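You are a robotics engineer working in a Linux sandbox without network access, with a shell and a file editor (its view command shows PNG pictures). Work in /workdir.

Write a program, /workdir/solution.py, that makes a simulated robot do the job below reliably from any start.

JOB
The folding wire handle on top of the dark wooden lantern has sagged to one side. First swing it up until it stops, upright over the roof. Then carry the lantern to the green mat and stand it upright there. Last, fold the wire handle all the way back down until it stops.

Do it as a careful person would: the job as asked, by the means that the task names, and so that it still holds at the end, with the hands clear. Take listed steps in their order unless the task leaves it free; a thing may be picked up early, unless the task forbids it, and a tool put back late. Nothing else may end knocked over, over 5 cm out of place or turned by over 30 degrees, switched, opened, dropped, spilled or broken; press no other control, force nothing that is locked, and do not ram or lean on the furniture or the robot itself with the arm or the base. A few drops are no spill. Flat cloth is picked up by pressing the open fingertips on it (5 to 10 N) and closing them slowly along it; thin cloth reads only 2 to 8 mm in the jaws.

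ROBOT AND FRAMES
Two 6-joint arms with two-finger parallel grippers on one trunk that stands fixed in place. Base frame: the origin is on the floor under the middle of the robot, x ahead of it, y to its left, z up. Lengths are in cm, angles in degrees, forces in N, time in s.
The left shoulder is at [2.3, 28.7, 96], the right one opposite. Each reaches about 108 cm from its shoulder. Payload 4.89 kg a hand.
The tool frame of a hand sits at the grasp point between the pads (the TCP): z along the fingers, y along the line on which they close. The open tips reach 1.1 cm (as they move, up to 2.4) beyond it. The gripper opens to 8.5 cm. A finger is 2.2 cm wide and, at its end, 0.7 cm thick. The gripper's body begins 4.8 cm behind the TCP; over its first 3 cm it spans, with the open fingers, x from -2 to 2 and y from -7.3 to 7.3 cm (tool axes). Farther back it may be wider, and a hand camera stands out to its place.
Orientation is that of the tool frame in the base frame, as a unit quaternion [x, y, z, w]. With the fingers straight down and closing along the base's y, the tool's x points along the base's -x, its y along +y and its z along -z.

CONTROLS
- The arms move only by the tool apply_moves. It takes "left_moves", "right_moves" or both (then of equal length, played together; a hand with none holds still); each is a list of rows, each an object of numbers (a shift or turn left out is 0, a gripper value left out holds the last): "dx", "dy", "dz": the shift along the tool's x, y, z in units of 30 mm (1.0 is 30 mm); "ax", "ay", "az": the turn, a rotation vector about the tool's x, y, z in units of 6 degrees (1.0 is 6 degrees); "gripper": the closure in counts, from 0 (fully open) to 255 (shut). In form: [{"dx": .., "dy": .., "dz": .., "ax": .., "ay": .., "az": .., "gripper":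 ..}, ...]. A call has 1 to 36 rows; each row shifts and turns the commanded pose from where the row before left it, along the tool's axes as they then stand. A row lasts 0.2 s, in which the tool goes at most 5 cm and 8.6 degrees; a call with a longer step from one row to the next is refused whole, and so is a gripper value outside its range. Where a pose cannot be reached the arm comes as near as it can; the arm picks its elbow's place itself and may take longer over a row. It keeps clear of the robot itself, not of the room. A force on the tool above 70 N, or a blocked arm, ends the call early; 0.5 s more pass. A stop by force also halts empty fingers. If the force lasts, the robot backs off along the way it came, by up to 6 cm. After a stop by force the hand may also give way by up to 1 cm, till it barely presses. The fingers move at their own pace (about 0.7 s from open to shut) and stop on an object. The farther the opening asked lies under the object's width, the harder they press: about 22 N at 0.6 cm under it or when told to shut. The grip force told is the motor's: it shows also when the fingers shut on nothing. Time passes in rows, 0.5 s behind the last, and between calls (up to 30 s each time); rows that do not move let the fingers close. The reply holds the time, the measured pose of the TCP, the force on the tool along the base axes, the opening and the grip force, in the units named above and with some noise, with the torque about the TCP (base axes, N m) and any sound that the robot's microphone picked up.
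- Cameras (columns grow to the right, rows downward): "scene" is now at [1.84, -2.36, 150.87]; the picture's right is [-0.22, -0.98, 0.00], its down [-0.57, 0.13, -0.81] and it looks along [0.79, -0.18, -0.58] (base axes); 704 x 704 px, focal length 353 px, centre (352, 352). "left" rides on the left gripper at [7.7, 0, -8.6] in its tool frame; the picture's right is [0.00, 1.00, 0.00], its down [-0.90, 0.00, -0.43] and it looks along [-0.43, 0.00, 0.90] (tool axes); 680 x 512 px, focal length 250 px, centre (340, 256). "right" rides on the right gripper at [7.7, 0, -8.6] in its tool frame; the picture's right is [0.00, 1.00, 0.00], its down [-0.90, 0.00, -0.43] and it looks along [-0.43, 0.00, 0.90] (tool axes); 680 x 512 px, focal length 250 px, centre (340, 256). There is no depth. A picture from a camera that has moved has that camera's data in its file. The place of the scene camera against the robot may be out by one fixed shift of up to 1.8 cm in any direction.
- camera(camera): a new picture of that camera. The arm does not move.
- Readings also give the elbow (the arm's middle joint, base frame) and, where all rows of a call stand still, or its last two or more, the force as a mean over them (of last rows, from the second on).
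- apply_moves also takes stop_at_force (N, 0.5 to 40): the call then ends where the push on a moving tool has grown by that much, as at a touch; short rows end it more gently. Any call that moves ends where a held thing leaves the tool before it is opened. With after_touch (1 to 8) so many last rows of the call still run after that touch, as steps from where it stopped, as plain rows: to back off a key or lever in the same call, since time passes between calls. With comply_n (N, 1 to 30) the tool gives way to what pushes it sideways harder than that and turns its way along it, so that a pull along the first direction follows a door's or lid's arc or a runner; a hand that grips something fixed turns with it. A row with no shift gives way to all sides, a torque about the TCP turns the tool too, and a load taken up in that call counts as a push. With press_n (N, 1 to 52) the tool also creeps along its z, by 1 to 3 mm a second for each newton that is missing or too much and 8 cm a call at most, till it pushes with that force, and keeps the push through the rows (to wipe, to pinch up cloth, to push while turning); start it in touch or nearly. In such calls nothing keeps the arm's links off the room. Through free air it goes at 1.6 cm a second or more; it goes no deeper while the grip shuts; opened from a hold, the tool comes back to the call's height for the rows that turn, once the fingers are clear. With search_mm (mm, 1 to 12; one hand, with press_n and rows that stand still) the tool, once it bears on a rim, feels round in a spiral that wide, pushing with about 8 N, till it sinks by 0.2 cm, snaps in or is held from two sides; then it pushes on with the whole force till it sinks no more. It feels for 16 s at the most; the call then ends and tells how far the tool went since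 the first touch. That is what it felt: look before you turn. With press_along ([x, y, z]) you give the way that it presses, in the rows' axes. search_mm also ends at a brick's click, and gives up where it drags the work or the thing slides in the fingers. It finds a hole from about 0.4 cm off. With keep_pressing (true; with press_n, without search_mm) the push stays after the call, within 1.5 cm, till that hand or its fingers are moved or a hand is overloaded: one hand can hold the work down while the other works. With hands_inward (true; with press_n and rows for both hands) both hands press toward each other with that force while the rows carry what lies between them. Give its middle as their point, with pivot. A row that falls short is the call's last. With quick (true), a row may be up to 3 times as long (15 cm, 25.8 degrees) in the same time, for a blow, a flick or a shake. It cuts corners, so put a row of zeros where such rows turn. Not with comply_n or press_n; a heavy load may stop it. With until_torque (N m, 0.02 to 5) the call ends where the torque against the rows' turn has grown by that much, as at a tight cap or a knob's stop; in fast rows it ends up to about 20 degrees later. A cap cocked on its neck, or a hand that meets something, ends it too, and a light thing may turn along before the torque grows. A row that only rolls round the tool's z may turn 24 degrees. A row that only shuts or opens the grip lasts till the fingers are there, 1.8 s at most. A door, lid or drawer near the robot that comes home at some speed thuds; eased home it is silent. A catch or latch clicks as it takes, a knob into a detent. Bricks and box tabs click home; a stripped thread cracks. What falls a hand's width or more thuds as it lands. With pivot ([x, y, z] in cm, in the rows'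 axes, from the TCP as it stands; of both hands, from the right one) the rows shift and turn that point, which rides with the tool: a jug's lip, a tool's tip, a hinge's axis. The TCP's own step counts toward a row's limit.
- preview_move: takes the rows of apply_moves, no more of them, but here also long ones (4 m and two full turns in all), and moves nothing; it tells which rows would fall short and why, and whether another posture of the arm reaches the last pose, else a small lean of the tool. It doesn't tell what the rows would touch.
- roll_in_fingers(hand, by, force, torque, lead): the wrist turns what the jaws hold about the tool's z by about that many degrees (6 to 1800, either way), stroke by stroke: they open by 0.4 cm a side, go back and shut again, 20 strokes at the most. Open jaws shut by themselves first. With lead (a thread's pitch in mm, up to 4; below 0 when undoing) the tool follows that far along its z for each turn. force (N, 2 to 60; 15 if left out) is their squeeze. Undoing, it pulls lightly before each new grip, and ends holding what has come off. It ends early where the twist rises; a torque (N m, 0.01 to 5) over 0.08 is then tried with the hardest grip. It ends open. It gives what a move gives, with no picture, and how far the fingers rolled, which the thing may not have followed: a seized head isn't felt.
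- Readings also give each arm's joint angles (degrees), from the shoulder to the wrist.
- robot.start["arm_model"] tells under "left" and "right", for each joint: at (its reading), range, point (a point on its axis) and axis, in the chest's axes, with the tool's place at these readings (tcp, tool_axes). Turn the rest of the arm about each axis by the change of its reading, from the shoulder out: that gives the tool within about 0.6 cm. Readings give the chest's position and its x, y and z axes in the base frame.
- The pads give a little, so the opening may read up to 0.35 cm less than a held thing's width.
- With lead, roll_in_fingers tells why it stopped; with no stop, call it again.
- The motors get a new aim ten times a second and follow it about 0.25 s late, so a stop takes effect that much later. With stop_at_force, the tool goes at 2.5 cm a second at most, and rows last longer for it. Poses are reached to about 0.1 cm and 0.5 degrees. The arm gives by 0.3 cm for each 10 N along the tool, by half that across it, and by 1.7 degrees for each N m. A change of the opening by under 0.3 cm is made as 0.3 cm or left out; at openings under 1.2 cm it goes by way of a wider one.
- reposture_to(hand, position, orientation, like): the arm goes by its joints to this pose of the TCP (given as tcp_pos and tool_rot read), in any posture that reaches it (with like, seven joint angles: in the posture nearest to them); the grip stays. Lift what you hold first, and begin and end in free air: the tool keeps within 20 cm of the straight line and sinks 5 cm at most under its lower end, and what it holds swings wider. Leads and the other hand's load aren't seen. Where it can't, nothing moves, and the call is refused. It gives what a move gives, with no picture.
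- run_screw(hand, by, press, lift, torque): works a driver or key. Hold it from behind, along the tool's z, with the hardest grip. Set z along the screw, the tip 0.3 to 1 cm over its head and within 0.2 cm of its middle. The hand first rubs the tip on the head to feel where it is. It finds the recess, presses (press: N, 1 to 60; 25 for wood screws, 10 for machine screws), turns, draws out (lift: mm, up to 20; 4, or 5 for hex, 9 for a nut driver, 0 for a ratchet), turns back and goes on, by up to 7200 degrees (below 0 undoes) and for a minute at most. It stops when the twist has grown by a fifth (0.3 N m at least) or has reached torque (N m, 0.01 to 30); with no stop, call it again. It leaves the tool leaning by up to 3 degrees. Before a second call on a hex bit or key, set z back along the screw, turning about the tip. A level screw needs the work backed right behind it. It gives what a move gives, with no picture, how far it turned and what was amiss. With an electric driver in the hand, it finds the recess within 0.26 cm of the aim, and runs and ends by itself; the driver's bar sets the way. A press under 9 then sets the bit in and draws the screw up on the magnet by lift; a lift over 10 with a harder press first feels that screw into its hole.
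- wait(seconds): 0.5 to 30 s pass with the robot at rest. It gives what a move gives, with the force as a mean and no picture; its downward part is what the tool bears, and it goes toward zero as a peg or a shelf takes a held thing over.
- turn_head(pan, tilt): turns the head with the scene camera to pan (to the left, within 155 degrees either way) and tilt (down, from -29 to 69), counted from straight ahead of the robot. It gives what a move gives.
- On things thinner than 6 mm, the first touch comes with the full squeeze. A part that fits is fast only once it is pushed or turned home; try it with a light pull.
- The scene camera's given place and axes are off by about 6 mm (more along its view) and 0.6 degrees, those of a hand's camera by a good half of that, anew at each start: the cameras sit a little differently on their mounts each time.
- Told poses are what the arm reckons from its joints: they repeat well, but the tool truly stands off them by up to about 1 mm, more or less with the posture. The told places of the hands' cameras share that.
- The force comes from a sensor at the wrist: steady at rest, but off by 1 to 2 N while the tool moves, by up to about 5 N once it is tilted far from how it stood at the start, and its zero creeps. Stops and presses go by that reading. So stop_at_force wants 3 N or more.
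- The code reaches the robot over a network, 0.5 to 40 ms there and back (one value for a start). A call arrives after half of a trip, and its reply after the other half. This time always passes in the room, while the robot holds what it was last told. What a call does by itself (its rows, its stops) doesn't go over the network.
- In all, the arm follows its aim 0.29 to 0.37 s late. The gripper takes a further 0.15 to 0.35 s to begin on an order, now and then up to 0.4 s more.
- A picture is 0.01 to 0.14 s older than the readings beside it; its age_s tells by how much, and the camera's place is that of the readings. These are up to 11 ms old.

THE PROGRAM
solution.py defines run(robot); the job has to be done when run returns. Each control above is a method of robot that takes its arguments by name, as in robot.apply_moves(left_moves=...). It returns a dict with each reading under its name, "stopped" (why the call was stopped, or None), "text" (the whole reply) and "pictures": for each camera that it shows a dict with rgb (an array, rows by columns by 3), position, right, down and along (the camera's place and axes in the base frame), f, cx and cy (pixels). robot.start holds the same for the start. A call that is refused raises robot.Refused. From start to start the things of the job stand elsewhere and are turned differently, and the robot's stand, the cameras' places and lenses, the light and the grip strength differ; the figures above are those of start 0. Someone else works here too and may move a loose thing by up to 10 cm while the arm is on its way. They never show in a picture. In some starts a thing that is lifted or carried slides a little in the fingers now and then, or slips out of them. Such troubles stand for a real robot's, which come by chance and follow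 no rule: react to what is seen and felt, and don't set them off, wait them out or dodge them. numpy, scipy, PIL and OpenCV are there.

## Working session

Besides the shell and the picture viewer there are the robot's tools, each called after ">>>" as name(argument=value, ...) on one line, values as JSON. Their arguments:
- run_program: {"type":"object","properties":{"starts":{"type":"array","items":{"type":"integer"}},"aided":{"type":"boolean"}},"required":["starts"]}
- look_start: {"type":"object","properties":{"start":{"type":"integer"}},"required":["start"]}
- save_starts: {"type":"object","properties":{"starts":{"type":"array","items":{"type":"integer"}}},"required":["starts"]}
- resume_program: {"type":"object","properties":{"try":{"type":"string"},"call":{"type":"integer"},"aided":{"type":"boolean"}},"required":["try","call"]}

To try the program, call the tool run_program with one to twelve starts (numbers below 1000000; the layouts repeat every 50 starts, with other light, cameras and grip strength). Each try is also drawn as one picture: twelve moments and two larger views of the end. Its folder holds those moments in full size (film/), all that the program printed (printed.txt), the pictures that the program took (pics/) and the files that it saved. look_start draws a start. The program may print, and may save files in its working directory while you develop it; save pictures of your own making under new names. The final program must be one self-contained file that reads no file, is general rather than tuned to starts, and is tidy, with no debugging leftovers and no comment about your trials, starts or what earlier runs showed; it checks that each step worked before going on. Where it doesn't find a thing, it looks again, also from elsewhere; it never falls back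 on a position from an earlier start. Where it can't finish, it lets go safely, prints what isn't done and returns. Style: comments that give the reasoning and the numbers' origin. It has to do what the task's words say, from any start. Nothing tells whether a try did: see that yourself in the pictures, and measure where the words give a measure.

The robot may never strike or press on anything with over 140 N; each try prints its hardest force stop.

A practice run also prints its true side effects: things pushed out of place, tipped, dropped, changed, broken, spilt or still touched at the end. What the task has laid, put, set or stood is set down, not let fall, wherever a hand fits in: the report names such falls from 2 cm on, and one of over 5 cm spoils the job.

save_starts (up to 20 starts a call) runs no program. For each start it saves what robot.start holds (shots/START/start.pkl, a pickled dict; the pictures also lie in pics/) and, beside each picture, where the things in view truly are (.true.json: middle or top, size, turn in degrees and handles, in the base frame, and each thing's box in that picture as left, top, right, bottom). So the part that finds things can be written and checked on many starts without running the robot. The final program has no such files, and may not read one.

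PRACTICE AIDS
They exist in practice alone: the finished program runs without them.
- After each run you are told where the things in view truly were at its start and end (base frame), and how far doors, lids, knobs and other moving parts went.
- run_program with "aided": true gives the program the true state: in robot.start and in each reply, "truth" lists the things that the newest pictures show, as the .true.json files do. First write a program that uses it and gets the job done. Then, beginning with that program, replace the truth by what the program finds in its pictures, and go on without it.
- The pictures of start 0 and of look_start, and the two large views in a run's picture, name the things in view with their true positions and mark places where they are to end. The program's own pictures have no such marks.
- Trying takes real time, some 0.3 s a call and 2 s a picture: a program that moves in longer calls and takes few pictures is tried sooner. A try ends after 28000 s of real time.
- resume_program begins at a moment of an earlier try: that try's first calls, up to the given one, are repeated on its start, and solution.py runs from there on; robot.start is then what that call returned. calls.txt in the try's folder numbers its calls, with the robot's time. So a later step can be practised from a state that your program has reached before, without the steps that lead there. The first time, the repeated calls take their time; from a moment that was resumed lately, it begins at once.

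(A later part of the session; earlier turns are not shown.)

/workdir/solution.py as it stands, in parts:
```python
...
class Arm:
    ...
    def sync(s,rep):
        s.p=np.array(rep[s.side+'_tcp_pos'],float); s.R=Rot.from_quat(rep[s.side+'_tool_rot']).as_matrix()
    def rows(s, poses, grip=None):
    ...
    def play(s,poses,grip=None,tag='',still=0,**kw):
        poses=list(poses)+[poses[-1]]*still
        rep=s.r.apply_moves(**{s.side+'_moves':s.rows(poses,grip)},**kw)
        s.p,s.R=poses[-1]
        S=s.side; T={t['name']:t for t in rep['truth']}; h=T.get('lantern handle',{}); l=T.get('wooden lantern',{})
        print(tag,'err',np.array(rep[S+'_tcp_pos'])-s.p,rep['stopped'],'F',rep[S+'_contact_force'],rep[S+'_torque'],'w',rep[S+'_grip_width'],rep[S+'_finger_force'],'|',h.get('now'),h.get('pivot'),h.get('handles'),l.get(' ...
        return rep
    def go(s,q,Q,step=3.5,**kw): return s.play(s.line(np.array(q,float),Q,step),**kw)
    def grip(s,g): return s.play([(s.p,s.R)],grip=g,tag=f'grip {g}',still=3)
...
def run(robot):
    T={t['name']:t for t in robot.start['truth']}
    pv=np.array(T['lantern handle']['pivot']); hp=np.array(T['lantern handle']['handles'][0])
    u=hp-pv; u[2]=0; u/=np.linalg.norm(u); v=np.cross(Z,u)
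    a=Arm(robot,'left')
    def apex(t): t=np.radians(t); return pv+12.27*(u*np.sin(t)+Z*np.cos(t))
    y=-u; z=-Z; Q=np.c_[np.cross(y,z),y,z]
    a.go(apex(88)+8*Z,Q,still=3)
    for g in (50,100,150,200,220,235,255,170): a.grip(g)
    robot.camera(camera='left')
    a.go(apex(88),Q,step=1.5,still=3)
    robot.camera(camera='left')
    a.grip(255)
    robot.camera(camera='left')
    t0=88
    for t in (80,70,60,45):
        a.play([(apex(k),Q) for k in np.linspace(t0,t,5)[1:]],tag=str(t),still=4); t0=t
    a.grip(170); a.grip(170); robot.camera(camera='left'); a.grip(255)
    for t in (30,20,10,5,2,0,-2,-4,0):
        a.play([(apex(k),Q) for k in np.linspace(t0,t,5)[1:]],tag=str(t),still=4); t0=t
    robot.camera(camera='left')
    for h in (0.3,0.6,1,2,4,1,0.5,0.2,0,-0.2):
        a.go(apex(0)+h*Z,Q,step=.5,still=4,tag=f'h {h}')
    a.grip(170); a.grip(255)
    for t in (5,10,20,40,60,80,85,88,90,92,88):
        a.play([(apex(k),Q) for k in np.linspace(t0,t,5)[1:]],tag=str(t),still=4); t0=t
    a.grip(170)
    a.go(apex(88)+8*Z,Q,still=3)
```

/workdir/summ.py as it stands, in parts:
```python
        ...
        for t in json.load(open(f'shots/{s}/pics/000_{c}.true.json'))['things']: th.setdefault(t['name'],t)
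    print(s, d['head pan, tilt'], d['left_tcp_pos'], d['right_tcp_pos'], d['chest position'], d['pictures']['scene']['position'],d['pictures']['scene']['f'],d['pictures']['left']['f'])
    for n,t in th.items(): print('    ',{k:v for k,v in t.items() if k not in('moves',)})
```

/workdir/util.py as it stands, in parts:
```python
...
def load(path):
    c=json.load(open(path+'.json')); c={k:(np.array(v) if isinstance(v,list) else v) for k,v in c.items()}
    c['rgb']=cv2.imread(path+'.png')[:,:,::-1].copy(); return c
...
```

```bash
cd /workdir; python3 - <<'E'
s=open('solution.py').read()
s=s[:s.index("    a.go(apex(88)+8*Z,Q,still=3)")]
s=s.replace(",{k:v for k,v in rep.items() if k not in s.r.start and 'allow' not in k})",")").replace("rep[S+'_contact_force'],rep[S+'_torque']","rep.get(S+'_mean force')")
s+='''
    a.go(apex(88)+8*Z,Q,still=3,grip=170)
    robot.camera(camera='left')
    a.go(apex(88),Q,step=1.5,still=3)
    a.grip(255)
    t0=88
    for t in (45,0,-3,-5,-7,-9,-11,-13,-15,-17,-19,-21):
        a.play([(apex(k),Q) for k in np.linspace(t0,t,7)[1:]],tag=str(t),still=4); t0=t
    robot.camera(camera='left')
    a.grip(200);a.grip(100);a.grip(100)
    robot.camera(camera='left')
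    a.go(apex(0)+8*Z,Q,still=3,grip=0)
    robot.camera(camera='left')
'''
open('solution.py','w').write(s)
E
```

```text
(no output)
```

>>> run_program(starts=[63], aided=true)

```text
start 63: the program ran to its end; ended at 49 s after 23 calls; force stops 0; side effects: none; picture: runs/004_start63/film.png
truly, at the start (base frame, cm): lantern handle middle [72.9, 7.1, 93.4], turned to 88.0 degrees (shut 0.0, open 88.0); wooden lantern middle [75.3, 13.7, 85.6], turned -118.0 degrees; table mat top [78.0, -20.0, 75.6], turned -90.0 degrees
truly, at the end (base frame, cm): lantern handle middle [75.7, 16.6, 99.9], turned to -18.4 degrees (shut 0.0, open 88.0); wooden lantern middle [75.4, 14.3, 85.6], turned -118.0 degrees; table mat top [78.0, -20.0, 75.6], turned -90.0 degrees; lantern door middle [78.5, 19.7, 84.2], turned to 19.1 degrees (shut 0.0, open 120.0); lantern hook middle [75.8, 24.6, 85.4], turned to 160.0 degrees (shut 0.0, open 175.0); candle stub middle [74.2, 14.2, 77.9], turned -164.0 degrees; mousse jar lid middle [77.7, 39.4, 76.7], turned to 196.1 degrees (shut 0.0, open 215.0); crumble piece middle [85.2, 45.6, 83.3], turned -129.0 degrees; cherry pick middle [85.6, 47.5, 85.6], turned -90.0 degrees
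truly, parts that move: lantern handle turns from 0 (shut) to 88 (open) degrees: 88 at the start, -18.4 to 88 on the way, -18.4 at the end; lantern door turns from 0 (shut) to 120 (open) degrees: 19 at the start, 19 to 19.1 on the way, 19.1 at the end; left table drawer slides from 0 (shut) to 320 (open) mm: 0 at the start, 0 to 0 on the way, 0 at the end; mousse jar lid turns from 0 (shut) to 215 (open) degrees: 196.1 at the start, 196.1 to 196.1 on the way, 196.1 at the end; lantern hook turns from 0 (shut) to 175 (open) degrees: 160 at the start, 160 to 160 on the way, 160 at the end
.6]] 0 -118.0 [75.0, 96.2]
 err [0.04 0.04 0.12] None F [0.04, -0.5, 0.5] w 2.81 0.1 | 88.0 [74.9, 13.9, 93.1] [[71.4, 2.1, 93.6]] 0 -118.0 [75.0, 96.2]
grip 255 err [0.05 0.07 0.12] None F [0.38, 0.52, 0.64] w 0.59 43.2 | 88.0 [74.9, 13.8, 93.1] [[71.4, 2.0, 93.6]] 0 -118.0 [75.0, 96.3]
45 err [0.03 0.06 0.05] None F [0.36, 0.39, -0.89] w 0.53 42.0 | 44.2 [74.8, 13.8, 93.2] [[72.4, 5.5, 102.0]] 0 -118.0 [75.0, 96.3]
0 err [-0.03  0.03 -0.02] None F [-0.05, -0.33, -3.77] w 0.33 40.0 | -0.9 [74.8, 13.7, 93.2] [[74.9, 13.9, 105.5]] 0 -118.0 [75.0, 96.3]
-3 err [-0.04  0.01 -0.  ] None F [0.01, -1.59, -3.41] w 0.33 40.2 | -3.1 [74.8, 13.8, 93.2] [[75.1, 14.5, 105.5]] 0 -118.0 [75.0, 96.3]
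-5 err [0.01 0.   0.03] None F [-0.49, -1.29, -2.95] w 0.33 39.7 | -4.3 [74.9, 14.0, 93.2] [[75.2, 14.9, 105.5]] 0 -118.0 [75.0, 96.3]
-7 err [-0.03  0.01  0.07] None F [-0.6, -1.46, -2.28] w 0.33 40.2 | -5.4 [74.9, 14.1, 93.2] [[75.3, 15.3, 105.4]] 1 -118.0 [75.0, 96.4]
-9 err [-0.05  0.02  0.04] None F [-1.06, -1.89, -1.74] w 0.36 40.1 | -7.9 [74.9, 14.1, 93.2] [[75.4, 15.8, 105.4]] 0 -118.0 [75.0, 96.3]
-11 err [-0.01 -0.    0.07] None F [-1.84, -1.68, -0.13] w 0.36 40.1 | -9.7 [74.9, 14.1, 93.2] [[75.6, 16.2, 105.3]] 0 -118.0 [75.0, 96.3]
-13 err [-0.03  0.01  0.1 ] None F [-1.74, -2.3, -0.35] w 0.36 40.0 | -11.0 [74.9, 14.2, 93.2] [[75.7, 16.5, 105.3]] 0 -118.0 [75.0, 96.3]
-15 err [-0.04 -0.03  0.1 ] None F [-0.5, -2.24, -1.13] w 0.36 40.3 | -13.1 [75.0, 14.2, 93.2] [[75.8, 16.9, 105.1]] 0 -118.0 [75.0, 96.3]
-17 err [-0.05 -0.03  0.13] None F [-1.0, -2.05, -0.9] w 0.4 40.2 | -15.0 [75.0, 14.3, 93.2] [[75.9, 17.3, 105.0]] 0 -118.0 [75.0, 96.3]
-19 err [0.   0.05 0.17] None F [-2.76, -1.17, 0.91] w 0.4 40.1 | -16.6 [75.0, 14.4, 93.2] [[76.1, 17.8, 104.9]] 0 -118.0 [75.0, 96.3]
-21 err [-0.04  0.04  0.16] None F [-1.42, -1.24, -0.67] w 0.4 40.4 | -18.4 [75.0, 14.5, 93.1] [[76.1, 18.2, 104.8]] 0 -118.0 [75.0, 96.2]
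grip 200 err [-0.04  0.05  0.07] None F [-0.69, -0.35, -0.23] w 1.82 0.1 | -18.4 [75.0, 14.5, 93.1] [[76.1, 18.2, 104.8]] 0 -118.0 [75.0, 96.2]
grip 100 err [-0.04  0.05  0.08] None F [-0.6, -0.21, -0.23] w 5.21 0.1 | -18.4 [75.0, 14.5, 93.1] [[76.1, 18.2, 104.8]] 0 -118.0 [75.0, 96.2]
grip 100 err [-0.04  0.05  0.07] None F [-0.62, -0.24, -0.24] w 5.21 0.0 | -18.4 [75.0, 14.5, 93.1] [[76.1, 18.2, 104.8]] 0 -118.0 [75.0, 96.2]
 err [-0.01  0.07  0.1 ] None F [-0.42, -0.16, -0.16] w 8.48 0.0 | -18.4 [75.0, 14.5, 93.1] [[76.1, 18.2, 104.8]] 0 -118.0 [75.0, 96.2]
```

```bash
cd /workdir; python3 - <<'E'
s=open('solution.py').read()
s=s[:s.index("    t0=88")]
s+='''
    t0=88
    for t in (45,35,30,25,20,0,-20,-25,-30,-35,-40,-50,-60,-70,-80,-85,-88,-91,-94):
        r=a.play([(apex(k),Q) for k in np.linspace(t0,t,7)[1:]],tag=str(t),still=4); t0=t
        if np.linalg.norm(r['left_mean force'])>8: break
        if 20<=abs(t)<=40: a.grip(215); a.grip(255)
    robot.camera(camera='left')
    a.grip(200);a.grip(170)
    a.go(a.p+10*Z,Q,still=3)
    robot.camera(camera='left')
'''
open('solution.py','w').write(s)
E
```

```text
(no output)
```

>>> run_program(starts=[13], aided=true)

```text
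start 13: the program ran to its end; ended at 95 s after 45 calls; force stops 0; side effects: none; picture: runs/005_start13/film.png
truly, at the start (base frame, cm): lantern handle middle [72.9, 7.1, 93.4], turned to 88.0 degrees (shut 0.0, open 88.0); wooden lantern middle [75.3, 13.7, 85.6], turned -118.0 degrees; table mat top [78.0, -20.0, 75.6], turned -90.0 degrees; lantern hook middle [75.6, 24.0, 85.4], turned to 160.0 degrees (shut 0.0, open 175.0)
truly, at the end (base frame, cm): lantern handle middle [76.9, 20.9, 93.4], turned to -88.0 degrees (shut 0.0, open 88.0); wooden lantern middle [75.2, 13.9, 85.6], turned -118.0 degrees; table mat top [78.0, -20.0, 75.6], turned -90.0 degrees; lantern hook middle [75.5, 24.2, 85.4], turned to 160.1 degrees (shut 0.0, open 175.0); lantern door middle [78.2, 19.3, 84.2], turned to 19.0 degrees (shut 0.0, open 120.0); candle stub middle [74.0, 13.8, 77.9], turned -164.0 degrees; crumble piece middle [85.2, 45.6, 83.3], turned -129.0 degrees; cherry pick middle [85.6, 47.5, 85.6], turned -90.0 degrees; crumble piece middle [87.8, 45.6, 83.3], turned -46.0 degrees; mousse jar lid middle [77.7, 39.4, 76.7], turned to 196.1 degrees (shut 0.0, open 215.0); crumble piece middle [84.6, 46.9, 83.3], turned -174.0 degrees; crumble piece middle [87.6, 47.0, 84.3], turned -4.0 degrees; crumble piece middle [86.5, 46.9, 83.3], turned -90.0 degrees; crumble piece middle [86.7, 48.0, 84.3], turned 81.0 degrees; crumble piece middle [88.3, 46.9, 83.3], turned -2.0 degrees; crumble piece middle [85.2, 48.2, 83.3], turned 144.0 degrees
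truly, parts that move: lantern handle turns from 0 (shut) to 88 (open) degrees: 88 at the start, -88 to 88 on the way, -88 at the end; lantern hook turns from 0 (shut) to 175 (open) degrees: 160 at the start, 160 to 160.1 on the way, 160.1 at the end; lantern door turns from 0 (shut) to 120 (open) degrees: 19 at the start, 19 to 19 on the way, 19 at the end; left table drawer slides from 0 (shut) to 320 (open) mm: 0 at the start, 0 to 0 on the way, 0 at the end; mousse jar lid turns from 0 (shut) to 215 (open) degrees: 196.1 at the start, 196.1 to 196.1 on the way, 196.1 at the end; mousse jar clasp turns from 0 (shut) to 140 (open) degrees: 139.5 at the start, 139.5 to 139.5 on the way, 139.5 at the end
6.3]
grip 215 err [-0.01  0.02  0.1 ] None F [0.29, -0.39, -0.28] w 1.27 0.1 | -29.6 [74.8, 14.0, 93.1] [[76.6, 19.8, 103.8]] 0 -118.0 [75.0, 96.2]
grip 255 err [-0.02  0.01  0.11] None F [0.43, -0.65, -0.32] w 0.47 30.6 | -29.6 [74.8, 14.0, 93.1] [[76.6, 19.8, 103.8]] 0 -118.0 [75.0, 96.2]
-35 err [-0.01 -0.03  0.15] None F [-0.5, -0.39, 1.06] w 0.47 30.7 | -34.5 [74.8, 14.0, 93.2] [[76.8, 20.7, 103.3]] 0 -118.0 [75.0, 96.3]
grip 215 err [-0.01 -0.03  0.15] None F [0.73, -0.37, -0.02] w 1.27 0.0 | -34.5 [74.8, 14.0, 93.1] [[76.8, 20.7, 103.3]] 0 -118.0 [75.0, 96.2]
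grip 255 err [-0.02 -0.04  0.17] None F [0.76, -0.54, 0.11] w 0.47 30.9 | -34.4 [74.8, 14.0, 93.1] [[76.8, 20.7, 103.3]] 0 -118.0 [75.0, 96.2]
-40 err [-0.06  0.03  0.11] None F [0.29, -0.4, 0.21] w 0.52 31.4 | -39.6 [74.8, 14.0, 93.1] [[77.0, 21.6, 102.6]] 0 -118.0 [75.0, 96.2]
grip 215 err [-0.06  0.04  0.11] None F [0.83, -0.13, -0.33] w 1.27 0.1 | -42.1 [74.8, 14.0, 93.1] [[77.1, 21.9, 102.3]] 0 -118.0 [75.0, 96.2]
grip 255 err [-0.07  0.03  0.13] None F [0.69, -0.33, -0.21] w 0.52 31.3 | -39.6 [74.8, 14.0, 93.1] [[77.0, 21.6, 102.6]] 0 -118.0 [75.0, 96.2]
-50 err [-0.03  0.04  0.08] None F [-0.6, 1.06, 1.11] w 0.57 31.3 | -49.8 [74.8, 14.0, 93.2] [[77.5, 23.0, 101.1]] 0 -118.0 [75.0, 96.3]
-60 err [-0.08  0.01  0.08] None F [-0.3, 0.62, 0.83] w 0.57 31.5 | -59.6 [74.8, 14.0, 93.1] [[77.8, 24.2, 99.4]] 0 -117.0 [75.0, 96.2]
-70 err [-0.02  0.03  0.06] None F [-0.99, 1.24, 0.79] w 0.6 32.1 | -69.7 [74.9, 14.0, 93.2] [[78.1, 25.1, 97.4]] 0 -117.0 [75.0, 96.3]
-80 err [-0.07  0.04  0.04] None F [-0.86, -0.13, 0.13] w 0.6 32.6 | -79.7 [74.8, 14.0, 93.2] [[78.2, 25.7, 95.4]] 0 -117.0 [75.0, 96.3]
-85 err [-0.03  0.03  0.1 ] None F [0.17, 0.95, 0.68] w 0.6 32.4 | -84.5 [74.9, 14.0, 93.2] [[78.3, 25.8, 94.3]] 0 -117.0 [75.0, 96.3]
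-88 err [-0.09  0.06  0.03] None F [-0.17, 1.52, 0.49] w 0.6 32.1 | -87.7 [74.8, 14.0, 93.2] [[78.3, 25.8, 93.6]] 0 -117.0 [75.0, 96.3]
-91 err [0.01 0.1  0.59] None F [-1.13, 2.54, 10.63] w 0.6 32.0 | -88.0 [74.9, 14.1, 93.2] [[78.3, 25.9, 93.6]] 0 -118.0 [75.0, 96.3]
grip 200 err [0.11 0.09 0.55] None F [0.56, -0.03, -0.06] w 1.79 0.1 | -88.0 [74.9, 14.1, 93.1] [[78.3, 25.9, 93.6]] 0 -118.0 [75.0, 96.2]
grip 170 err [0.11 0.09 0.55] None F [0.88, 0.19, -0.34] w 2.81 0.0 | -88.0 [74.9, 14.1, 93.1] [[78.3, 25.9, 93.6]] 0 -118.0 [75.0, 96.2]
 err [-0.03  0.05  0.04] None F [0.51, 0.0, -0.27] w 2.81 0.0 | -88.0 [74.9, 14.1, 93.1] [[78.3, 25.9, 93.6]] 0 -118.0 [75.0, 96.2]
```

```bash
cd /workdir; cat $(ls -d runs/* | tail -1)/printed.txt | head -32
```

```text
 err [-0.03  0.01  0.02] None F [1.1, -0.1, -0.22] w 2.83 0.0 | 88.0 [74.9, 13.9, 93.1] [[71.4, 2.1, 93.6]] 0 -118.0 [75.0, 96.2]
 err [-0.02  0.01  0.08] None F [0.75, -0.11, 0.07] w 2.83 0.0 | 88.0 [74.9, 13.9, 93.1] [[71.4, 2.1, 93.6]] 0 -118.0 [75.0, 96.2]
grip 255 err [0.01 0.04 0.08] None F [1.46, 1.49, 0.31] w 0.6 32.5 | 88.0 [74.8, 13.8, 93.2] [[71.4, 2.0, 93.6]] 0 -118.0 [75.0, 96.3]
45 err [0.02 0.01 0.08] None F [0.98, 1.66, -1.48] w 0.52 31.3 | 43.8 [74.8, 13.6, 93.1] [[72.4, 5.4, 102.0]] 0 -117.0 [75.0, 96.3]
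35 err [-0.02  0.03  0.06] None F [0.42, 1.26, -0.82] w 0.47 30.7 | 33.6 [74.8, 13.6, 93.1] [[72.9, 7.0, 103.4]] 0 -117.0 [75.0, 96.2]
grip 215 err [-0.02 -0.    0.07] None F [0.73, 0.14, -0.02] w 1.27 0.1 | 33.6 [74.8, 13.6, 93.1] [[72.9, 7.0, 103.4]] 0 -117.0 [75.0, 96.2]
grip 255 err [-0.02  0.02  0.08] None F [0.83, 0.21, 0.41] w 0.47 31.0 | 33.6 [74.8, 13.6, 93.1] [[72.9, 7.0, 103.4]] 0 -117.0 [75.0, 96.2]
30 err [-0.03  0.01  0.1 ] None F [0.37, 1.06, -1.97] w 0.44 30.5 | 28.4 [74.8, 13.5, 93.2] [[73.1, 7.9, 104.0]] 0 -117.0 [75.0, 96.3]
grip 215 err [-0.03  0.01  0.1 ] None F [0.39, -0.06, -0.46] w 1.27 0.0 | 28.3 [74.8, 13.5, 93.1] [[73.1, 7.9, 104.0]] 0 -117.0 [75.0, 96.2]
grip 255 err [-0.02 -0.04  0.09] None F [0.42, 0.17, 0.05] w 0.44 30.3 | 28.6 [74.8, 13.5, 93.2] [[73.2, 7.9, 104.0]] 0 -117.0 [75.0, 96.3]
25 err [-0.02  0.01  0.07] None F [0.01, 0.88, -1.05] w 0.44 30.2 | 23.3 [74.8, 13.5, 93.2] [[73.4, 8.8, 104.5]] 0 -117.0 [75.0, 96.3]
grip 215 err [-0.02 -0.02  0.09] None F [0.51, 0.11, -0.55] w 1.27 0.0 | 23.3 [74.8, 13.5, 93.1] [[73.4, 8.8, 104.4]] 0 -117.0 [75.0, 96.2]
grip 255 err [-0.01  0.    0.1 ] None F [0.8, 0.23, -0.18] w 0.44 30.0 | 23.4 [74.8, 13.5, 93.1] [[73.4, 8.8, 104.4]] 0 -117.0 [75.0, 96.2]
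20 err [-0.01  0.01  0.05] None F [0.72, 0.49, -0.81] w 0.39 30.0 | 18.3 [74.8, 13.5, 93.1] [[73.7, 9.8, 104.8]] 0 -117.0 [75.0, 96.2]
grip 215 err [-0.02  0.01  0.05] None F [0.62, -0.13, -0.33] w 1.27 0.1 | 18.2 [74.8, 13.5, 93.1] [[73.7, 9.8, 104.8]] 0 -117.0 [75.0, 96.2]
grip 255 err [-0.02 -0.03  0.04] None F [0.33, 0.34, -0.18] w 0.39 29.9 | 18.5 [74.8, 13.5, 93.2] [[73.7, 9.8, 104.8]] 0 -117.0 [75.0, 96.3]
0 err [-0.04  0.   -0.02] None F [0.2, -0.81, -4.51] w 0.31 29.6 | -1.5 [74.8, 13.6, 93.2] [[74.9, 13.9, 105.5]] 0 -118.0 [75.0, 96.3]
-20 err [-0.02 -0.02  0.11] None F [-0.89, -1.24, -1.7] w 0.39 29.6 | -18.9 [74.9, 14.0, 93.2] [[76.1, 17.9, 104.8]] 0 -118.0 [75.0, 96.3]
grip 215 err [-0.02 -0.03  0.11] None F [0.12, -0.25, -0.95] w 1.27 0.0 | -19.8 [74.8, 14.0, 93.1] [[76.0, 18.0, 104.7]] 0 -118.0 [75.0, 96.2]
grip 255 err [-0.02 -0.04  0.12] None F [0.37, -0.39, -0.53] w 0.39 30.1 | -19.4 [74.8, 14.0, 93.1] [[76.0, 17.9, 104.7]] 0 -118.0 [75.0, 96.2]
-25 err [-0.02 -0.02  0.11] None F [-1.04, 0.07, 1.05] w 0.44 30.4 | -24.5 [74.8, 14.0, 93.2] [[76.3, 18.9, 104.3]] 0 -118.0 [75.0, 96.3]
grip 215 err [-0.05 -0.02  0.11] None F [0.68, 0.1, 0.04] w 1.27 0.2 | -24.4 [74.8, 14.0, 93.1] [[76.3, 18.9, 104.4]] 0 -118.0 [75.0, 96.2]
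grip 255 err [-0.06 -0.03  0.13] None F [0.91, -0.22, 0.22] w 0.44 30.0 | -24.3 [74.8, 14.0, 93.1] [[76.3, 18.9, 104.4]] 0 -118.0 [75.0, 96.2]
-30 err [-0.01  0.02  0.1 ] None F [-0.64, -0.44, 0.61] w 0.44 30.4 | -29.7 [74.8, 14.0, 93.2] [[76.6, 19.9, 103.8]] 0 -118.0 [75.0, 96.3]
grip 215 err [-0.01  0.02  0.1 ] None F [0.29, -0.39, -0.28] w 1.27 0.1 | -29.6 [74.8, 14.0, 93.1] [[76.6, 19.8, 103.8]] 0 -118.0 [75.0, 96.2]
grip 255 err [-0.02  0.01  0.11] None F [0.43, -0.65, -0.32] w 0.47 30.6 | -29.6 [74.8, 14.0, 93.1] [[76.6, 19.8, 103.8]] 0 -118.0 [75.0, 96.2]
-35 err [-0.01 -0.03  0.15] None F [-0.5, -0.39, 1.06] w 0.47 30.7 | -34.5 [74.8, 14.0, 93.2] [[76.8, 20.7, 103.3]] 0 -118.0 [75.0, 96.3]
grip 215 err [-0.01 -0.03  0.15] None F [0.73, -0.37, -0.02] w 1.27 0.0 | -34.5 [74.8, 14.0, 93.1] [[76.8, 20.7, 103.3]] 0 -118.0 [75.0, 96.2]
grip 255 err [-0.02 -0.04  0.17] None F [0.76, -0.54, 0.11] w 0.47 30.9 | -34.4 [74.8, 14.0, 93.1] [[76.8, 20.7, 103.3]] 0 -118.0 [75.0, 96.2]
-40 err [-0.06  0.03  0.11] None F [0.29, -0.4, 0.21] w 0.52 31.4 | -39.6 [74.8, 14.0, 93.1] [[77.0, 21.6, 102.6]] 0 -118.0 [75.0, 96.2]
grip 215 err [-0.06  0.04  0.11] None F [0.83, -0.13, -0.33] w 1.27 0.1 | -42.1 [74.8, 14.0, 93.1] [[77.1, 21.9, 102.3]] 0 -118.0 [75.0, 96.2]
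grip 255 err [-0.07  0.03  0.13] None F [0.69, -0.33, -0.21] w 0.52 31.3 | -39.6 [74.8, 14.0, 93.1] [[77.0, 21.6, 102.6]] 0 -118.0 [75.0, 96.2]
```

```bash
mkdir -p /workdir/src; cd /workdir; cat > src/10_head.py <<'E'
from dataclasses import dataclass, replace

import cv2
import numpy as np
from scipy.spatial.transform import Rotation

UP = np.array([0.0, 0.0, 1.0])
TABLE_Z = 75.0
MAT_Z = 75.6
HINGE_HEIGHT = 18.1
HANDLE_LENGTH = 12.27
FOLDED = 88.0
ROOF_SKEW = -11.5
WEIGHT = 6.4


class GiveUp(Exception):
    """The job can't be carried on."""


def unit(v):
    return v / np.linalg.norm(v, axis=-1, keepdims=True)


def turn(axis, degrees):
    """Rotation matrices about the axis 'x', 'y' or 'z', one for each angle."""
    angles = np.asarray(degrees, float)
    matrices = Rotation.from_euler(axis, angles.reshape(-1, 1), degrees=True).as_matrix()
    return matrices.reshape(angles.shape + (3, 3))


@dataclass(frozen=True)
class Lantern:
    hinge: np.ndarray
    yaw: float
    angle: float

    @property
    def axes(self):
        return turn('z', self.yaw)

    def apex(self, angle):
        return self.hinge + HANDLE_LENGTH * (self.axes @ turn('y', angle))[..., 2]

WIRE_HALF = np.array([(5.3, 0), (5.55, 3), (5.65, 6), (5.45, 8), (4.9, 9.6), (3.7, 11), (2, 11.9), (0, 12.27)])
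def _wire():
    h = np.vstack([WIRE_HALF, WIRE_HALF[-2::-1] * (-1, 1)])
    s = np.r_[0, np.cumsum(np.linalg.norm(np.diff(h, axis=0), axis=1))]
    t = np.linspace(0, s[-1], 41)
    return np.c_[0 * t, np.interp(t, s, h[:, 0]), np.interp(t, s, h[:, 1])]
WIRE = _wire()
E
cat > src/30_arm.py <<'E'


# ---------------------------------------------------------------------------- the arms

OPEN, AJAR, SHUT = 0, 165, 255


class Arm:
    """One arm: its geometry (from the robot's arm model), its last readings and its moves."""

    def __init__(self, robot, side):
        self.robot, self.side, self.reply = robot, side, robot.start
        model = robot.start['arm_model'][side]
        points, axes = np.array(model['point']), np.array(model['axis'])
        tcp, across = np.array(model['tcp']), axes[1]
        wrist = points[5] + axes[5] * ((tcp - points[5]) @ axes[5])
        self.base = points[0] + robot.start['chest position']
        self.length = sum(np.linalg.norm(np.cross(points[b] - points[a], across)) for a, b in ((1, 3), (3, 4)))
        self.side_step = (wrist - points[0]) @ across
        self.wrist_link = abs((wrist - points[4]) @ axes[5])
        self.hand_link = np.linalg.norm(tcp - wrist)

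    def read(self, name):
        return self.reply[f'{self.side}_{name}']

    @property
    def pos(self):
        return np.array(self.read('tcp_pos'))

    @property
    def rot(self):
        return Rotation.from_quat(self.read('tool_rot')).as_matrix()

    def wrist(self, pos, along):
        centre = pos - self.hand_link * along - self.base
        radius = np.hypot(centre[..., 0], centre[..., 1])
        heading = np.arctan2(centre[..., 1], centre[..., 0]) - np.arcsin(self.side_step / radius)
        across = np.stack([-np.sin(heading), np.cos(heading), 0 * heading], -1)
        link = unit(np.cross(along, across))
        return centre - self.wrist_link * link - self.side_step * across, link, across

    def roll(self, pos, rot):
        link = self.wrist(pos, rot[..., 2])[1]
        return np.degrees(np.arctan2((rot[..., 1] * link).sum(-1), -(rot[..., 0] * link).sum(-1)))

    def orientation(self, pos, along, roll):
        x = -self.wrist(pos, along)[1]
        return np.stack([x, np.cross(along, x), along], -1) @ turn('z', roll)

    def spare_reach(self, pos, rot):
        end, _, across = self.wrist(pos, rot[..., 2])
        stretch = np.linalg.norm(end, axis=-1)
        easy = (abs((rot[..., 2] * across).sum(-1)) < 0.87) & (abs(self.roll(pos, rot)) < 165) & (stretch > 30)
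        return np.where(easy, self.length - stretch, -np.inf)

    def follow(self, positions, rotations, grip=None, rest=0, **options):
        rows, pos, rot = [], self.pos, self.rot
        for p, r in zip(positions, np.broadcast_to(rotations, (len(positions), 3, 3))):
            shift = rot.T @ (p - pos) / 3
            spin = Rotation.from_matrix(rot.T @ r).as_rotvec(degrees=True) / 6
            rows.append(dict(zip(('dx', 'dy', 'dz', 'ax', 'ay', 'az'), map(float, (*shift, *spin)))))
            pos, rot = p, r
        rows += [{'dx': 0.0} for _ in range(rest)]
        if grip is not None:
            rows[0]['gripper'] = grip
        for first in range(0, len(rows), 36):
            self.reply = self.robot.apply_moves(**{f'{self.side}_moves': rows[first:first + 36]}, **options)
            if self.reply['stopped']:
                return False
        return np.linalg.norm(self.pos - pos) < 0.8

    def shift_to(self, pos, step, **options):
        count = int(np.linalg.norm(pos - self.pos) / step) + 1
        return self.follow(np.linspace(self.pos, pos, count + 1)[1:], self.rot, **options)

    def travel(self, pos, rot, grip=None):
        rolls = self.roll(self.pos, self.rot), self.roll(pos, rot)
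        share = np.linspace(0, 1, 201)
        positions = self.pos + share[:, None] * (pos - self.pos)
        along = unit(self.rot[:, 2] + share[:, None] * (rot[:, 2] - self.rot[:, 2]))
        rotations = self.orientation(positions, along, np.interp(share, (0, 1), rolls))
        spin = Rotation.from_matrix(rotations[:-1].transpose(0, 2, 1) @ rotations[1:]).magnitude().max()
        count = int(max(np.linalg.norm(pos - self.pos) / 3.5, 200 * np.degrees(spin) / 7)) + 1
        chosen = np.linspace(0, 200, count + 1).round().astype(int)[1:]
        return self.follow(positions[chosen], rotations[chosen], grip)

    def set_grip(self, grip):
        self.follow([], self.rot, grip, rest=5)

    def force(self):
        return np.array(self.reply.get(f'{self.side}_mean force', self.read('contact_force')))

    def holds_wire(self):
        return 0.12 < self.read('grip_width') < 1.0

    def park(self):
        pos = self.base + (42, 0, 28)
        if np.linalg.norm(self.pos - pos) > 1:
            self.travel(pos, self.orientation(pos, -UP, 0), OPEN)


# ---------------------------------------------------------------------------- choosing a grip

HAND = np.array([(x, side * y, z, r) for side in (-1, 1) for x in (-0.7, 0.7)
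                 for y, z, r in ((1.85, 1.9, 0.55), (2.4, -1, 0.9), (4, -2.7, 0.9), (5, -4.9, 0.9), (5.9, -7, 0.9),
                                 (4, -8, 1.3))]
                + [(0, 0, -7.5, 3.2), (0, 0, -11, 4.2), (0, 0, -14, 4.2), (0, 0, -18, 4.5), (0, 0, -24, 6),
                   (7.7, 0, -9.5, 2.8), (5, 0, -11, 2)])
BACK_OFF = 7.0


def grip_pose(lantern, angle, lean, skew, flip, depth):
    """Tool pose with the handle's apex between the pads."""
    down = np.array([[0.0, 1, 0], [1, 0, 0], [0, 0, -1]])
    rot = lantern.axes @ turn('y', lean) @ turn('x', skew) @ down @ turn('z', flip)
    return lantern.apex(angle) + depth * rot[..., 2], rot


def clearance(lantern, angle, pos, rot):
    centres = (pos[..., None, :] + HAND[:, :3] @ np.swapaxes(rot, -1, -2) - lantern.hinge) @ lantern.axes
    square = abs(centres @ turn('z', ROOF_SKEW))
    roof = np.linalg.norm(np.maximum(np.stack([square[..., 0] - 6.7, square[..., 1] - 7.8, centres[..., 2] + 0.4], -1), 0), axis=-1)
    cap = np.hypot(np.maximum(np.hypot(centres[..., 0], centres[..., 1]) - 2.9, 0), np.maximum(centres[..., 2] - 3.1, 0))
    wire = WIRE[abs(WIRE[:, 1]) > 2.5] @ turn('y', angle).T
    legs = np.linalg.norm(centres[..., None, :] - wire, axis=-1).min(-1)
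    legs[..., HAND[:, 2] > -2] = np.inf
    return (np.minimum(np.minimum(roof, cap), legs) - HAND[:, 3]).min(-1)


def grip_cost(arm, lantern, angle, lean, skew, flip, depth, with_approach):
    pos, rot = grip_pose(lantern, angle, lean, skew, flip, depth)
    stations = [pos - back * rot[..., 2] for back in ((0, 2.5, BACK_OFF) if with_approach else (0,))]
    reach = np.min([arm.spare_reach(p, rot) for p in stations], 0)
    room = np.min([clearance(lantern, angle, p, rot) for p in stations], 0)
    cost = ((lean / 50) ** 2 + (skew / 40) ** 2 + (arm.roll(pos, rot) / 150) ** 2
            + np.clip((5 - reach) / 2.5, 0, 9) ** 2 + np.maximum(2.5 - room, 0) ** 2)
    return np.where((reach > 0.7) & (room > 0.8), cost, np.inf)


LEANS = np.arange(-60, 61, 5.0)
GRIPS = np.meshgrid(LEANS, np.arange(-60, 61, 5.0), (0.0, 180.0), indexing='ij')
SWING_DEPTH, CARRY_DEPTH = -0.5, 0.3


def plan_swing(arms, lantern, goal):
    angles = np.linspace(lantern.angle, goal, 5)
    index = np.arange(len(LEANS))
    ways = np.linspace(index[:, None], index[None, :], len(angles)).round().astype(int)
    best, plan = np.inf, None
    for arm in arms:
        costs = [grip_cost(arm, lantern, a, *GRIPS, SWING_DEPTH, a in (angles[0], angles[-1])) for a in angles]
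        total = np.mean([cost[way] for cost, way in zip(costs, ways)], 0)
        rolled = goal - lantern.angle - (LEANS[None, :] - LEANS[:, None])
        total += (rolled[..., None, None] / 120) ** 2
        first, last, j, k = np.unravel_index(total.argmin(), total.shape)
        if total.min() < best:
            count = int(abs(goal - lantern.angle) / 4) + 3
            best = total.min()
            plan = arm, *grip_pose(lantern, np.linspace(lantern.angle, goal, count),
                                   np.linspace(LEANS[first], LEANS[last], count),
                                   GRIPS[1][0, j, k], GRIPS[2][0, j, k], SWING_DEPTH)
            plan_swing.info = (arm.side, LEANS[first], LEANS[last], GRIPS[1][0, j, k], GRIPS[2][0, j, k], round(best, 2))
    return plan


def plan_carry(arms, lantern, route):
    best, plan = np.inf, None
    for arm in arms:
        total = np.max([grip_cost(arm, replace(lantern, hinge=p), 0, *GRIPS, CARRY_DEPTH, True) for p in route], 0)
        if total.min() < best:
            best = total.min()
            plan = arm, *grip_pose(lantern, lantern.angle, *(g.flat[total.argmin()] for g in GRIPS), CARRY_DEPTH)
            plan_carry.info = (arm.side, *(g.flat[total.argmin()] for g in GRIPS), round(best, 2))
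    return plan


def viewpoint(arm, target, bearing, slope, distance):
    out = target - arm.base
    heading = np.degrees(np.arctan2(out[1], out[0]))
    for easier in np.linspace(0, 1, 11):
        s, d = slope + easier * (40 - slope), distance + easier * 15
        frame = turn('z', heading + bearing * (1 - easier))
        sight = frame @ turn('y', s)[:, 0]
        rot = frame @ turn('y', 100 + s)
        pos = target - d * sight - rot @ (7.7, 0, -8.6)
        if arm.spare_reach(pos, rot) > 1.5:
            return pos, rot
    return None
E
cat > src/50_aided.py <<'E'

import json
np.set_printoptions(precision=2,suppress=True)
LOG=[]
class Job:
    def __init__(s,robot):
        s.robot=robot; s.arms=[Arm(robot,'left'),Arm(robot,'right')]; s.T={}; s.rng=np.random.default_rng(int(robot.start['pictures']['scene']['f']*10))
    def pic(s,cam,tag):
        r=s.robot.camera(camera=cam); T={t['name']:t for t in r['truth']}; s.T.update(T)
        LOG.append(dict(cam=cam,tag=tag,truth=dict(s.T),fresh=list(T),all=r['truth'],arms={a.side:(a.pos.tolist(),a.rot.tolist(),a.read('grip_width')) for a in s.arms})); json.dump(LOG,open('log.json','w'))
    def lantern(s,noise=0.3):
        h=s.T['lantern handle']; l=s.T['wooden lantern']
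        return Lantern(np.array(h['pivot'])+np.r_[s.rng.normal(0,noise,2),0],l['yaw']+11.5+s.rng.normal(0,noise*3),h['now'])
    def state(s,arm,tag):
        T={t['name']:t for t in arm.reply['truth']}; h=T.get('lantern handle',{}); l=T.get('wooden lantern',{})
        print(f"{arm.reply['time']:.0f}",tag,arm.side,arm.reply['stopped'],'F',arm.force(),'w',arm.read('grip_width'),'|',h.get('now'),h.get('pivot'),l.get('tilt'),l.get('yaw'),T.get('table mat',{}).get('top'))
    def use(s,arm):
        for a in s.arms:
            if a is not arm: a.park()
    def look(s,target):
        arm=min(s.arms,key=lambda a:np.linalg.norm(a.base-target)); s.use(arm)
        for b,sl,d in ((25,45,36),(-25,60,33)):
            ok=arm.travel(*viewpoint(arm,target,b,sl,d),OPEN); s.pic(arm.side,'look'); s.state(arm,f'look {ok}')
        return s.lantern()
    def take(s,arm,pos,rot,L):
        s.use(arm)
        hover=pos-BACK_OFF*rot[:,2]
        high=hover.copy(); high[2]=max(hover[2]+2,112 if abs(L.angle)<70 else 106)
        while arm.spare_reach(high,rot)<1 and np.linalg.norm(high-hover)<25: high[:2]+=unit((arm.base-high)[:2])
        print(arm.travel(high,rot,AJAR),arm.travel(hover,rot)); s.pic(arm.side,'hover'); s.state(arm,'hover')
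        if np.linalg.norm(s.lantern(0).hinge-L.hinge)>1.2: print('MOVED'); return False
        ok=arm.shift_to(pos,1,rest=3,stop_at_force=5); s.state(arm,f'at {ok}'); s.f0=arm.force()
        arm.set_grip(SHUT); s.state(arm,'shut')
        if not arm.holds_wire(): s.leave(arm); return False
        return True
    def leave(s,arm):
        arm.set_grip(AJAR); s.state(arm,'open')
        ok=arm.shift_to(arm.pos-BACK_OFF*arm.rot[:,2],1.5); s.state(arm,f'back {ok}')
    def swing(s,L,goal):
        arm,P,R=plan_swing(s.arms,L,goal); print('SWING',plan_swing.info)
        if not s.take(arm,P[0],R[0],L): return
        n=len(P)//2
        ok=arm.follow(P[1:n],R[1:n],rest=3); s.state(arm,f'half {ok}')
        ok=arm.follow(P[n:],R[n:],rest=3); s.state(arm,f'swung {ok}')
        s.leave(arm)
    def carry(s,L,mat):
        for goal in (np.r_[mat[:2],MAT_Z+HINGE_HEIGHT],np.r_[mat[0],0,TABLE_Z+HINGE_HEIGHT]):
            z=TABLE_Z+HINGE_HEIGHT+2.5
            dx=max(L.hinge[0]-goal[0],0)
            route=[L.hinge,np.r_[L.hinge[:2],z],np.r_[L.hinge[:2]-dx,z],np.r_[goal[:2],z],goal]
            plan=plan_carry(s.arms,L,route)
            if plan: break
        arm,pos,rot=plan; print('CARRY',plan_carry.info,goal)
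        if not s.take(arm,pos,rot,L): return L.hinge
        off=HANDLE_LENGTH*UP+CARRY_DEPTH*rot[:,2]
        for p,st in zip(route[1:4],(.5,1.5,1.5)):
            ok=arm.shift_to(p+off,st,rest=3); s.state(arm,f'carry {ok}')
            if not arm.holds_wire(): print('LOST',arm.reply['text']); break
        else:
            for c in ('scene','left','right'): s.pic(c,'over')
            ok=arm.shift_to(goal+off-0.5*UP,.2,stop_at_force=4); s.state(arm,f'down {ok}')
            arm.follow([],arm.rot,rest=4); s.state(arm,'rest')
        at=arm.pos-off
        s.leave(arm); return at
def run(robot):
    j=Job(robot)
    for a in j.arms: a.park()
    for c in ('scene','left','right'): j.pic(c,'park')
    at=j.lantern(1.5).hinge; placed=False
    for k in range(10):
        L=j.look(at); at=L.hinge; m=j.T['table mat']; mat=np.array(m.get('top',m.get('centre')))
        on=np.linalg.norm((L.hinge-mat)[:2])<2.5
        if not on and abs(L.angle)>6: j.swing(L,0)
        elif not on: at=j.carry(L,mat)
        elif L.angle<86: j.swing(L,87)
        else: break
    for a in j.arms: a.park()
    for c in ('scene','left','right'): j.pic(c,'end')
E
cat src/10_head.py src/30_arm.py src/50_aided.py > solution.py
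cat > plantest.py <<'E'
from solution import *
import pickle,time
class R: pass
r=R(); r.start=pickle.load(open('shots/0/start.pkl','rb'))
arms=[Arm(r,'left'),Arm(r,'right')]
for a in arms: print(a.base,a.length,a.side_step,a.wrist_link,a.hand_link,a.roll(a.pos,a.rot),a.spare_reach(a.pos,a.rot),abs(a.orientation(a.pos,a.rot[:,2],a.roll(a.pos,a.rot))-a.rot).max())
print(arms[0].spare_reach(np.array([73.88, 1.78, 116.02]),arms[0].rot), 81.7*(1-np.cos(np.radians(15.9/2))))
for s in range(20):
    T={t['name']:t for t in json.load(open(f'shots/{s}/pics/000_scene.true.json'))['things']}
    L=Lantern(np.array(T['lantern handle']['pivot']),T['wooden lantern']['yaw']+11.5,88.); m=np.array(T['table mat']['top'])+18.1*UP
    t=time.time()
    f=lambda i:' '.join(str(x) for x in i)
    a=plan_swing(arms,L,0) and f(plan_swing.info)
    b=plan_carry(arms,replace(L,angle=0),[L.hinge,L.hinge+2.5*UP,m+2*UP]) and f(plan_carry.info)
    c=plan_swing(arms,replace(L,hinge=m,angle=0),87) and f(plan_swing.info)
    print(s,a,'|',b,'|',c,round(time.time()-t,1),[viewpoint(arms[0],L.hinge,*v)[0] for v in ((25,45,36),(-25,60,33))])
E
python3 plantest.py
```

```text
[ 6.   41.99 95.99] 81.69894461521704 -13.399320000000001 10.003857498995 24.200000479014427 -15.65005506101005 19.244024140341267 8.149390457640126e-18
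[  6.   -42.01  95.99] 81.69382982280035 13.395779000000001 10.004164817544831 24.209013512746935 7.521982234836186 21.75882909830984 1.1102230246251565e-16
0.7929778824764782 0.7852070085545642
0 right 30.0 -5.0 20.0 180.0 0.57 | right 10.0 15.0 180.0 0.23 | right -25.0 25.0 5.0 180.0 0.27 2.3 [array([ 67.11,   2.57, 115.93]), array([ 77.5 ,   6.86, 116.23])]
1 left 25.0 -10.0 -5.0 0.0 0.31 | left 35.0 -10.0 0.0 0.69 | right -25.0 25.0 -5.0 0.0 0.23 2.1 [array([ 67.72,  24.19, 115.93]), array([ 76.37,  31.39, 116.23])]
2 right 5.0 -30.0 -15.0 0.0 0.46 | right 0.0 -20.0 0.0 0.27 | right -25.0 25.0 -5.0 0.0 0.24 2.1 [array([ 67.8 ,   2.34, 115.93]), array([ 78.19,   6.65, 116.23])]
3 left -5.0 -25.0 0.0 180.0 0.74 | right -35.0 25.0 180.0 1.34 | right -30.0 0.0 0.0 180.0 0.7 2.1 [array([ 62.17,  24.31, 115.93]), array([ 70.92,  31.37, 116.23])]
4 left -10.0 -30.0 15.0 180.0 0.69 | left -45.0 10.0 180.0 1.06 | right -25.0 15.0 5.0 180.0 0.28 2.1 [array([ 77.72,  24.24, 115.93]), array([ 86.17,  31.66, 116.23])]
5 left 25.0 -10.0 -5.0 0.0 0.32 | left 20.0 -10.0 0.0 0.34 | right -25.0 25.0 0.0 0.0 0.22 2.2 [array([ 62.57,  16.29, 115.93]), array([ 72.14,  22.18, 116.23])]
6 left 25.0 -15.0 15.0 180.0 0.41 | right 50.0 10.0 180.0 1.26 | right -5.0 30.0 10.0 180.0 0.4 2.1 [array([ 72.53,  15.5 , 115.93]), array([ 81.89,  21.72, 116.23])]
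7 left 25.0 -25.0 0.0 180.0 0.29 | left 0.0 25.0 180.0 0.47 | right 0.0 30.0 5.0 180.0 0.47 2.1 [array([ 58.89,  21.46, 115.93]), array([ 68.07,  27.98, 116.23])]
8 left 5.0 -30.0 -5.0 0.0 0.4 | left 0.0 -35.0 0.0 0.83 | right -30.0 -15.0 -5.0 0.0 0.73 2.1 [array([ 67.45,  24.7 , 115.93]), array([ 76.04,  31.96, 116.23])]
9 right 0.0 -30.0 20.0 180.0 0.67 | right -10.0 20.0 180.0 0.4 | right -30.0 5.0 5.0 180.0 0.47 2.1 [array([ 63.39,  11.02, 115.93]), array([ 73.37,  16.2 , 116.23])]
10 left 0.0 -30.0 0.0 180.0 0.7 | left -20.0 0.0 0.0 0.54 | right -30.0 -10.0 0.0 180.0 0.71 2.1 [array([ 57.85,  20.63, 115.93]), array([ 67.15,  26.97, 116.23])]
11 left 25.0 -20.0 -5.0 0.0 0.27 | left 30.0 -15.0 0.0 0.65 | right -25.0 25.0 0.0 0.0 0.22 2.2 [array([ 62.69,  20.21, 115.93]), array([ 71.88,  26.69, 116.23])]
12 left 30.0 15.0 20.0 180.0 0.97 | None | right 0.0 30.0 5.0 180.0 0.46 2.2 [array([ 83.44,  19.06, 115.93]), array([ 90.79,  26.71, 117.27])]
13 left 25.0 -25.0 0.0 180.0 0.22 | right 20.0 10.0 180.0 0.33 | right -10.0 25.0 5.0 180.0 0.3 2.2 [array([ 60.7 ,  13.2 , 115.93]), array([ 70.6 ,  18.54, 116.23])]
14 left -10.0 -30.0 0.0 0.0 0.89 | left -25.0 -10.0 0.0 0.69 | right -30.0 -15.0 5.0 180.0 0.9 2.3 [array([ 67.29,  21.57, 115.93]), array([ 76.22,  28.4 , 116.23])]
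15 left 30.0 -5.0 0.0 180.0 0.49 | right 35.0 -10.0 180.0 1.0 | right 0.0 30.0 0.0 180.0 0.57 2.2 [array([ 63.27,  19.53, 115.93]), array([ 72.51,  25.93, 116.23])]
16 left 25.0 5.0 5.0 180.0 0.7 | right 20.0 0.0 0.0 0.5 | right 0.0 30.0 -5.0 0.0 0.76 2.1 [array([ 64.39,   5.41, 115.93]), array([ 74.71,   9.89, 116.23])]
17 left -5.0 -25.0 -10.0 0.0 0.6 | left 0.0 -25.0 0.0 0.48 | left -25.0 10.0 -25.0 0.0 0.7 2.2 [array([ 71.37,  22.33, 115.93]), array([ 80.13,  29.38, 116.23])]
18 right 25.0 -25.0 30.0 180.0 0.83 | left -35.0 5.0 180.0 0.75 | right -30.0 5.0 10.0 180.0 0.43 2.2 [array([ 70.21,  10.06, 115.93]), array([ 80.06,  15.5 , 116.23])]
19 left 15.0 -25.0 5.0 180.0 0.3 | right 25.0 15.0 180.0 0.44 | right -15.0 25.0 10.0 180.0 0.31 2.3 [array([ 63.14,  14.77, 115.93]), array([ 72.83,  20.47, 116.23])]
```

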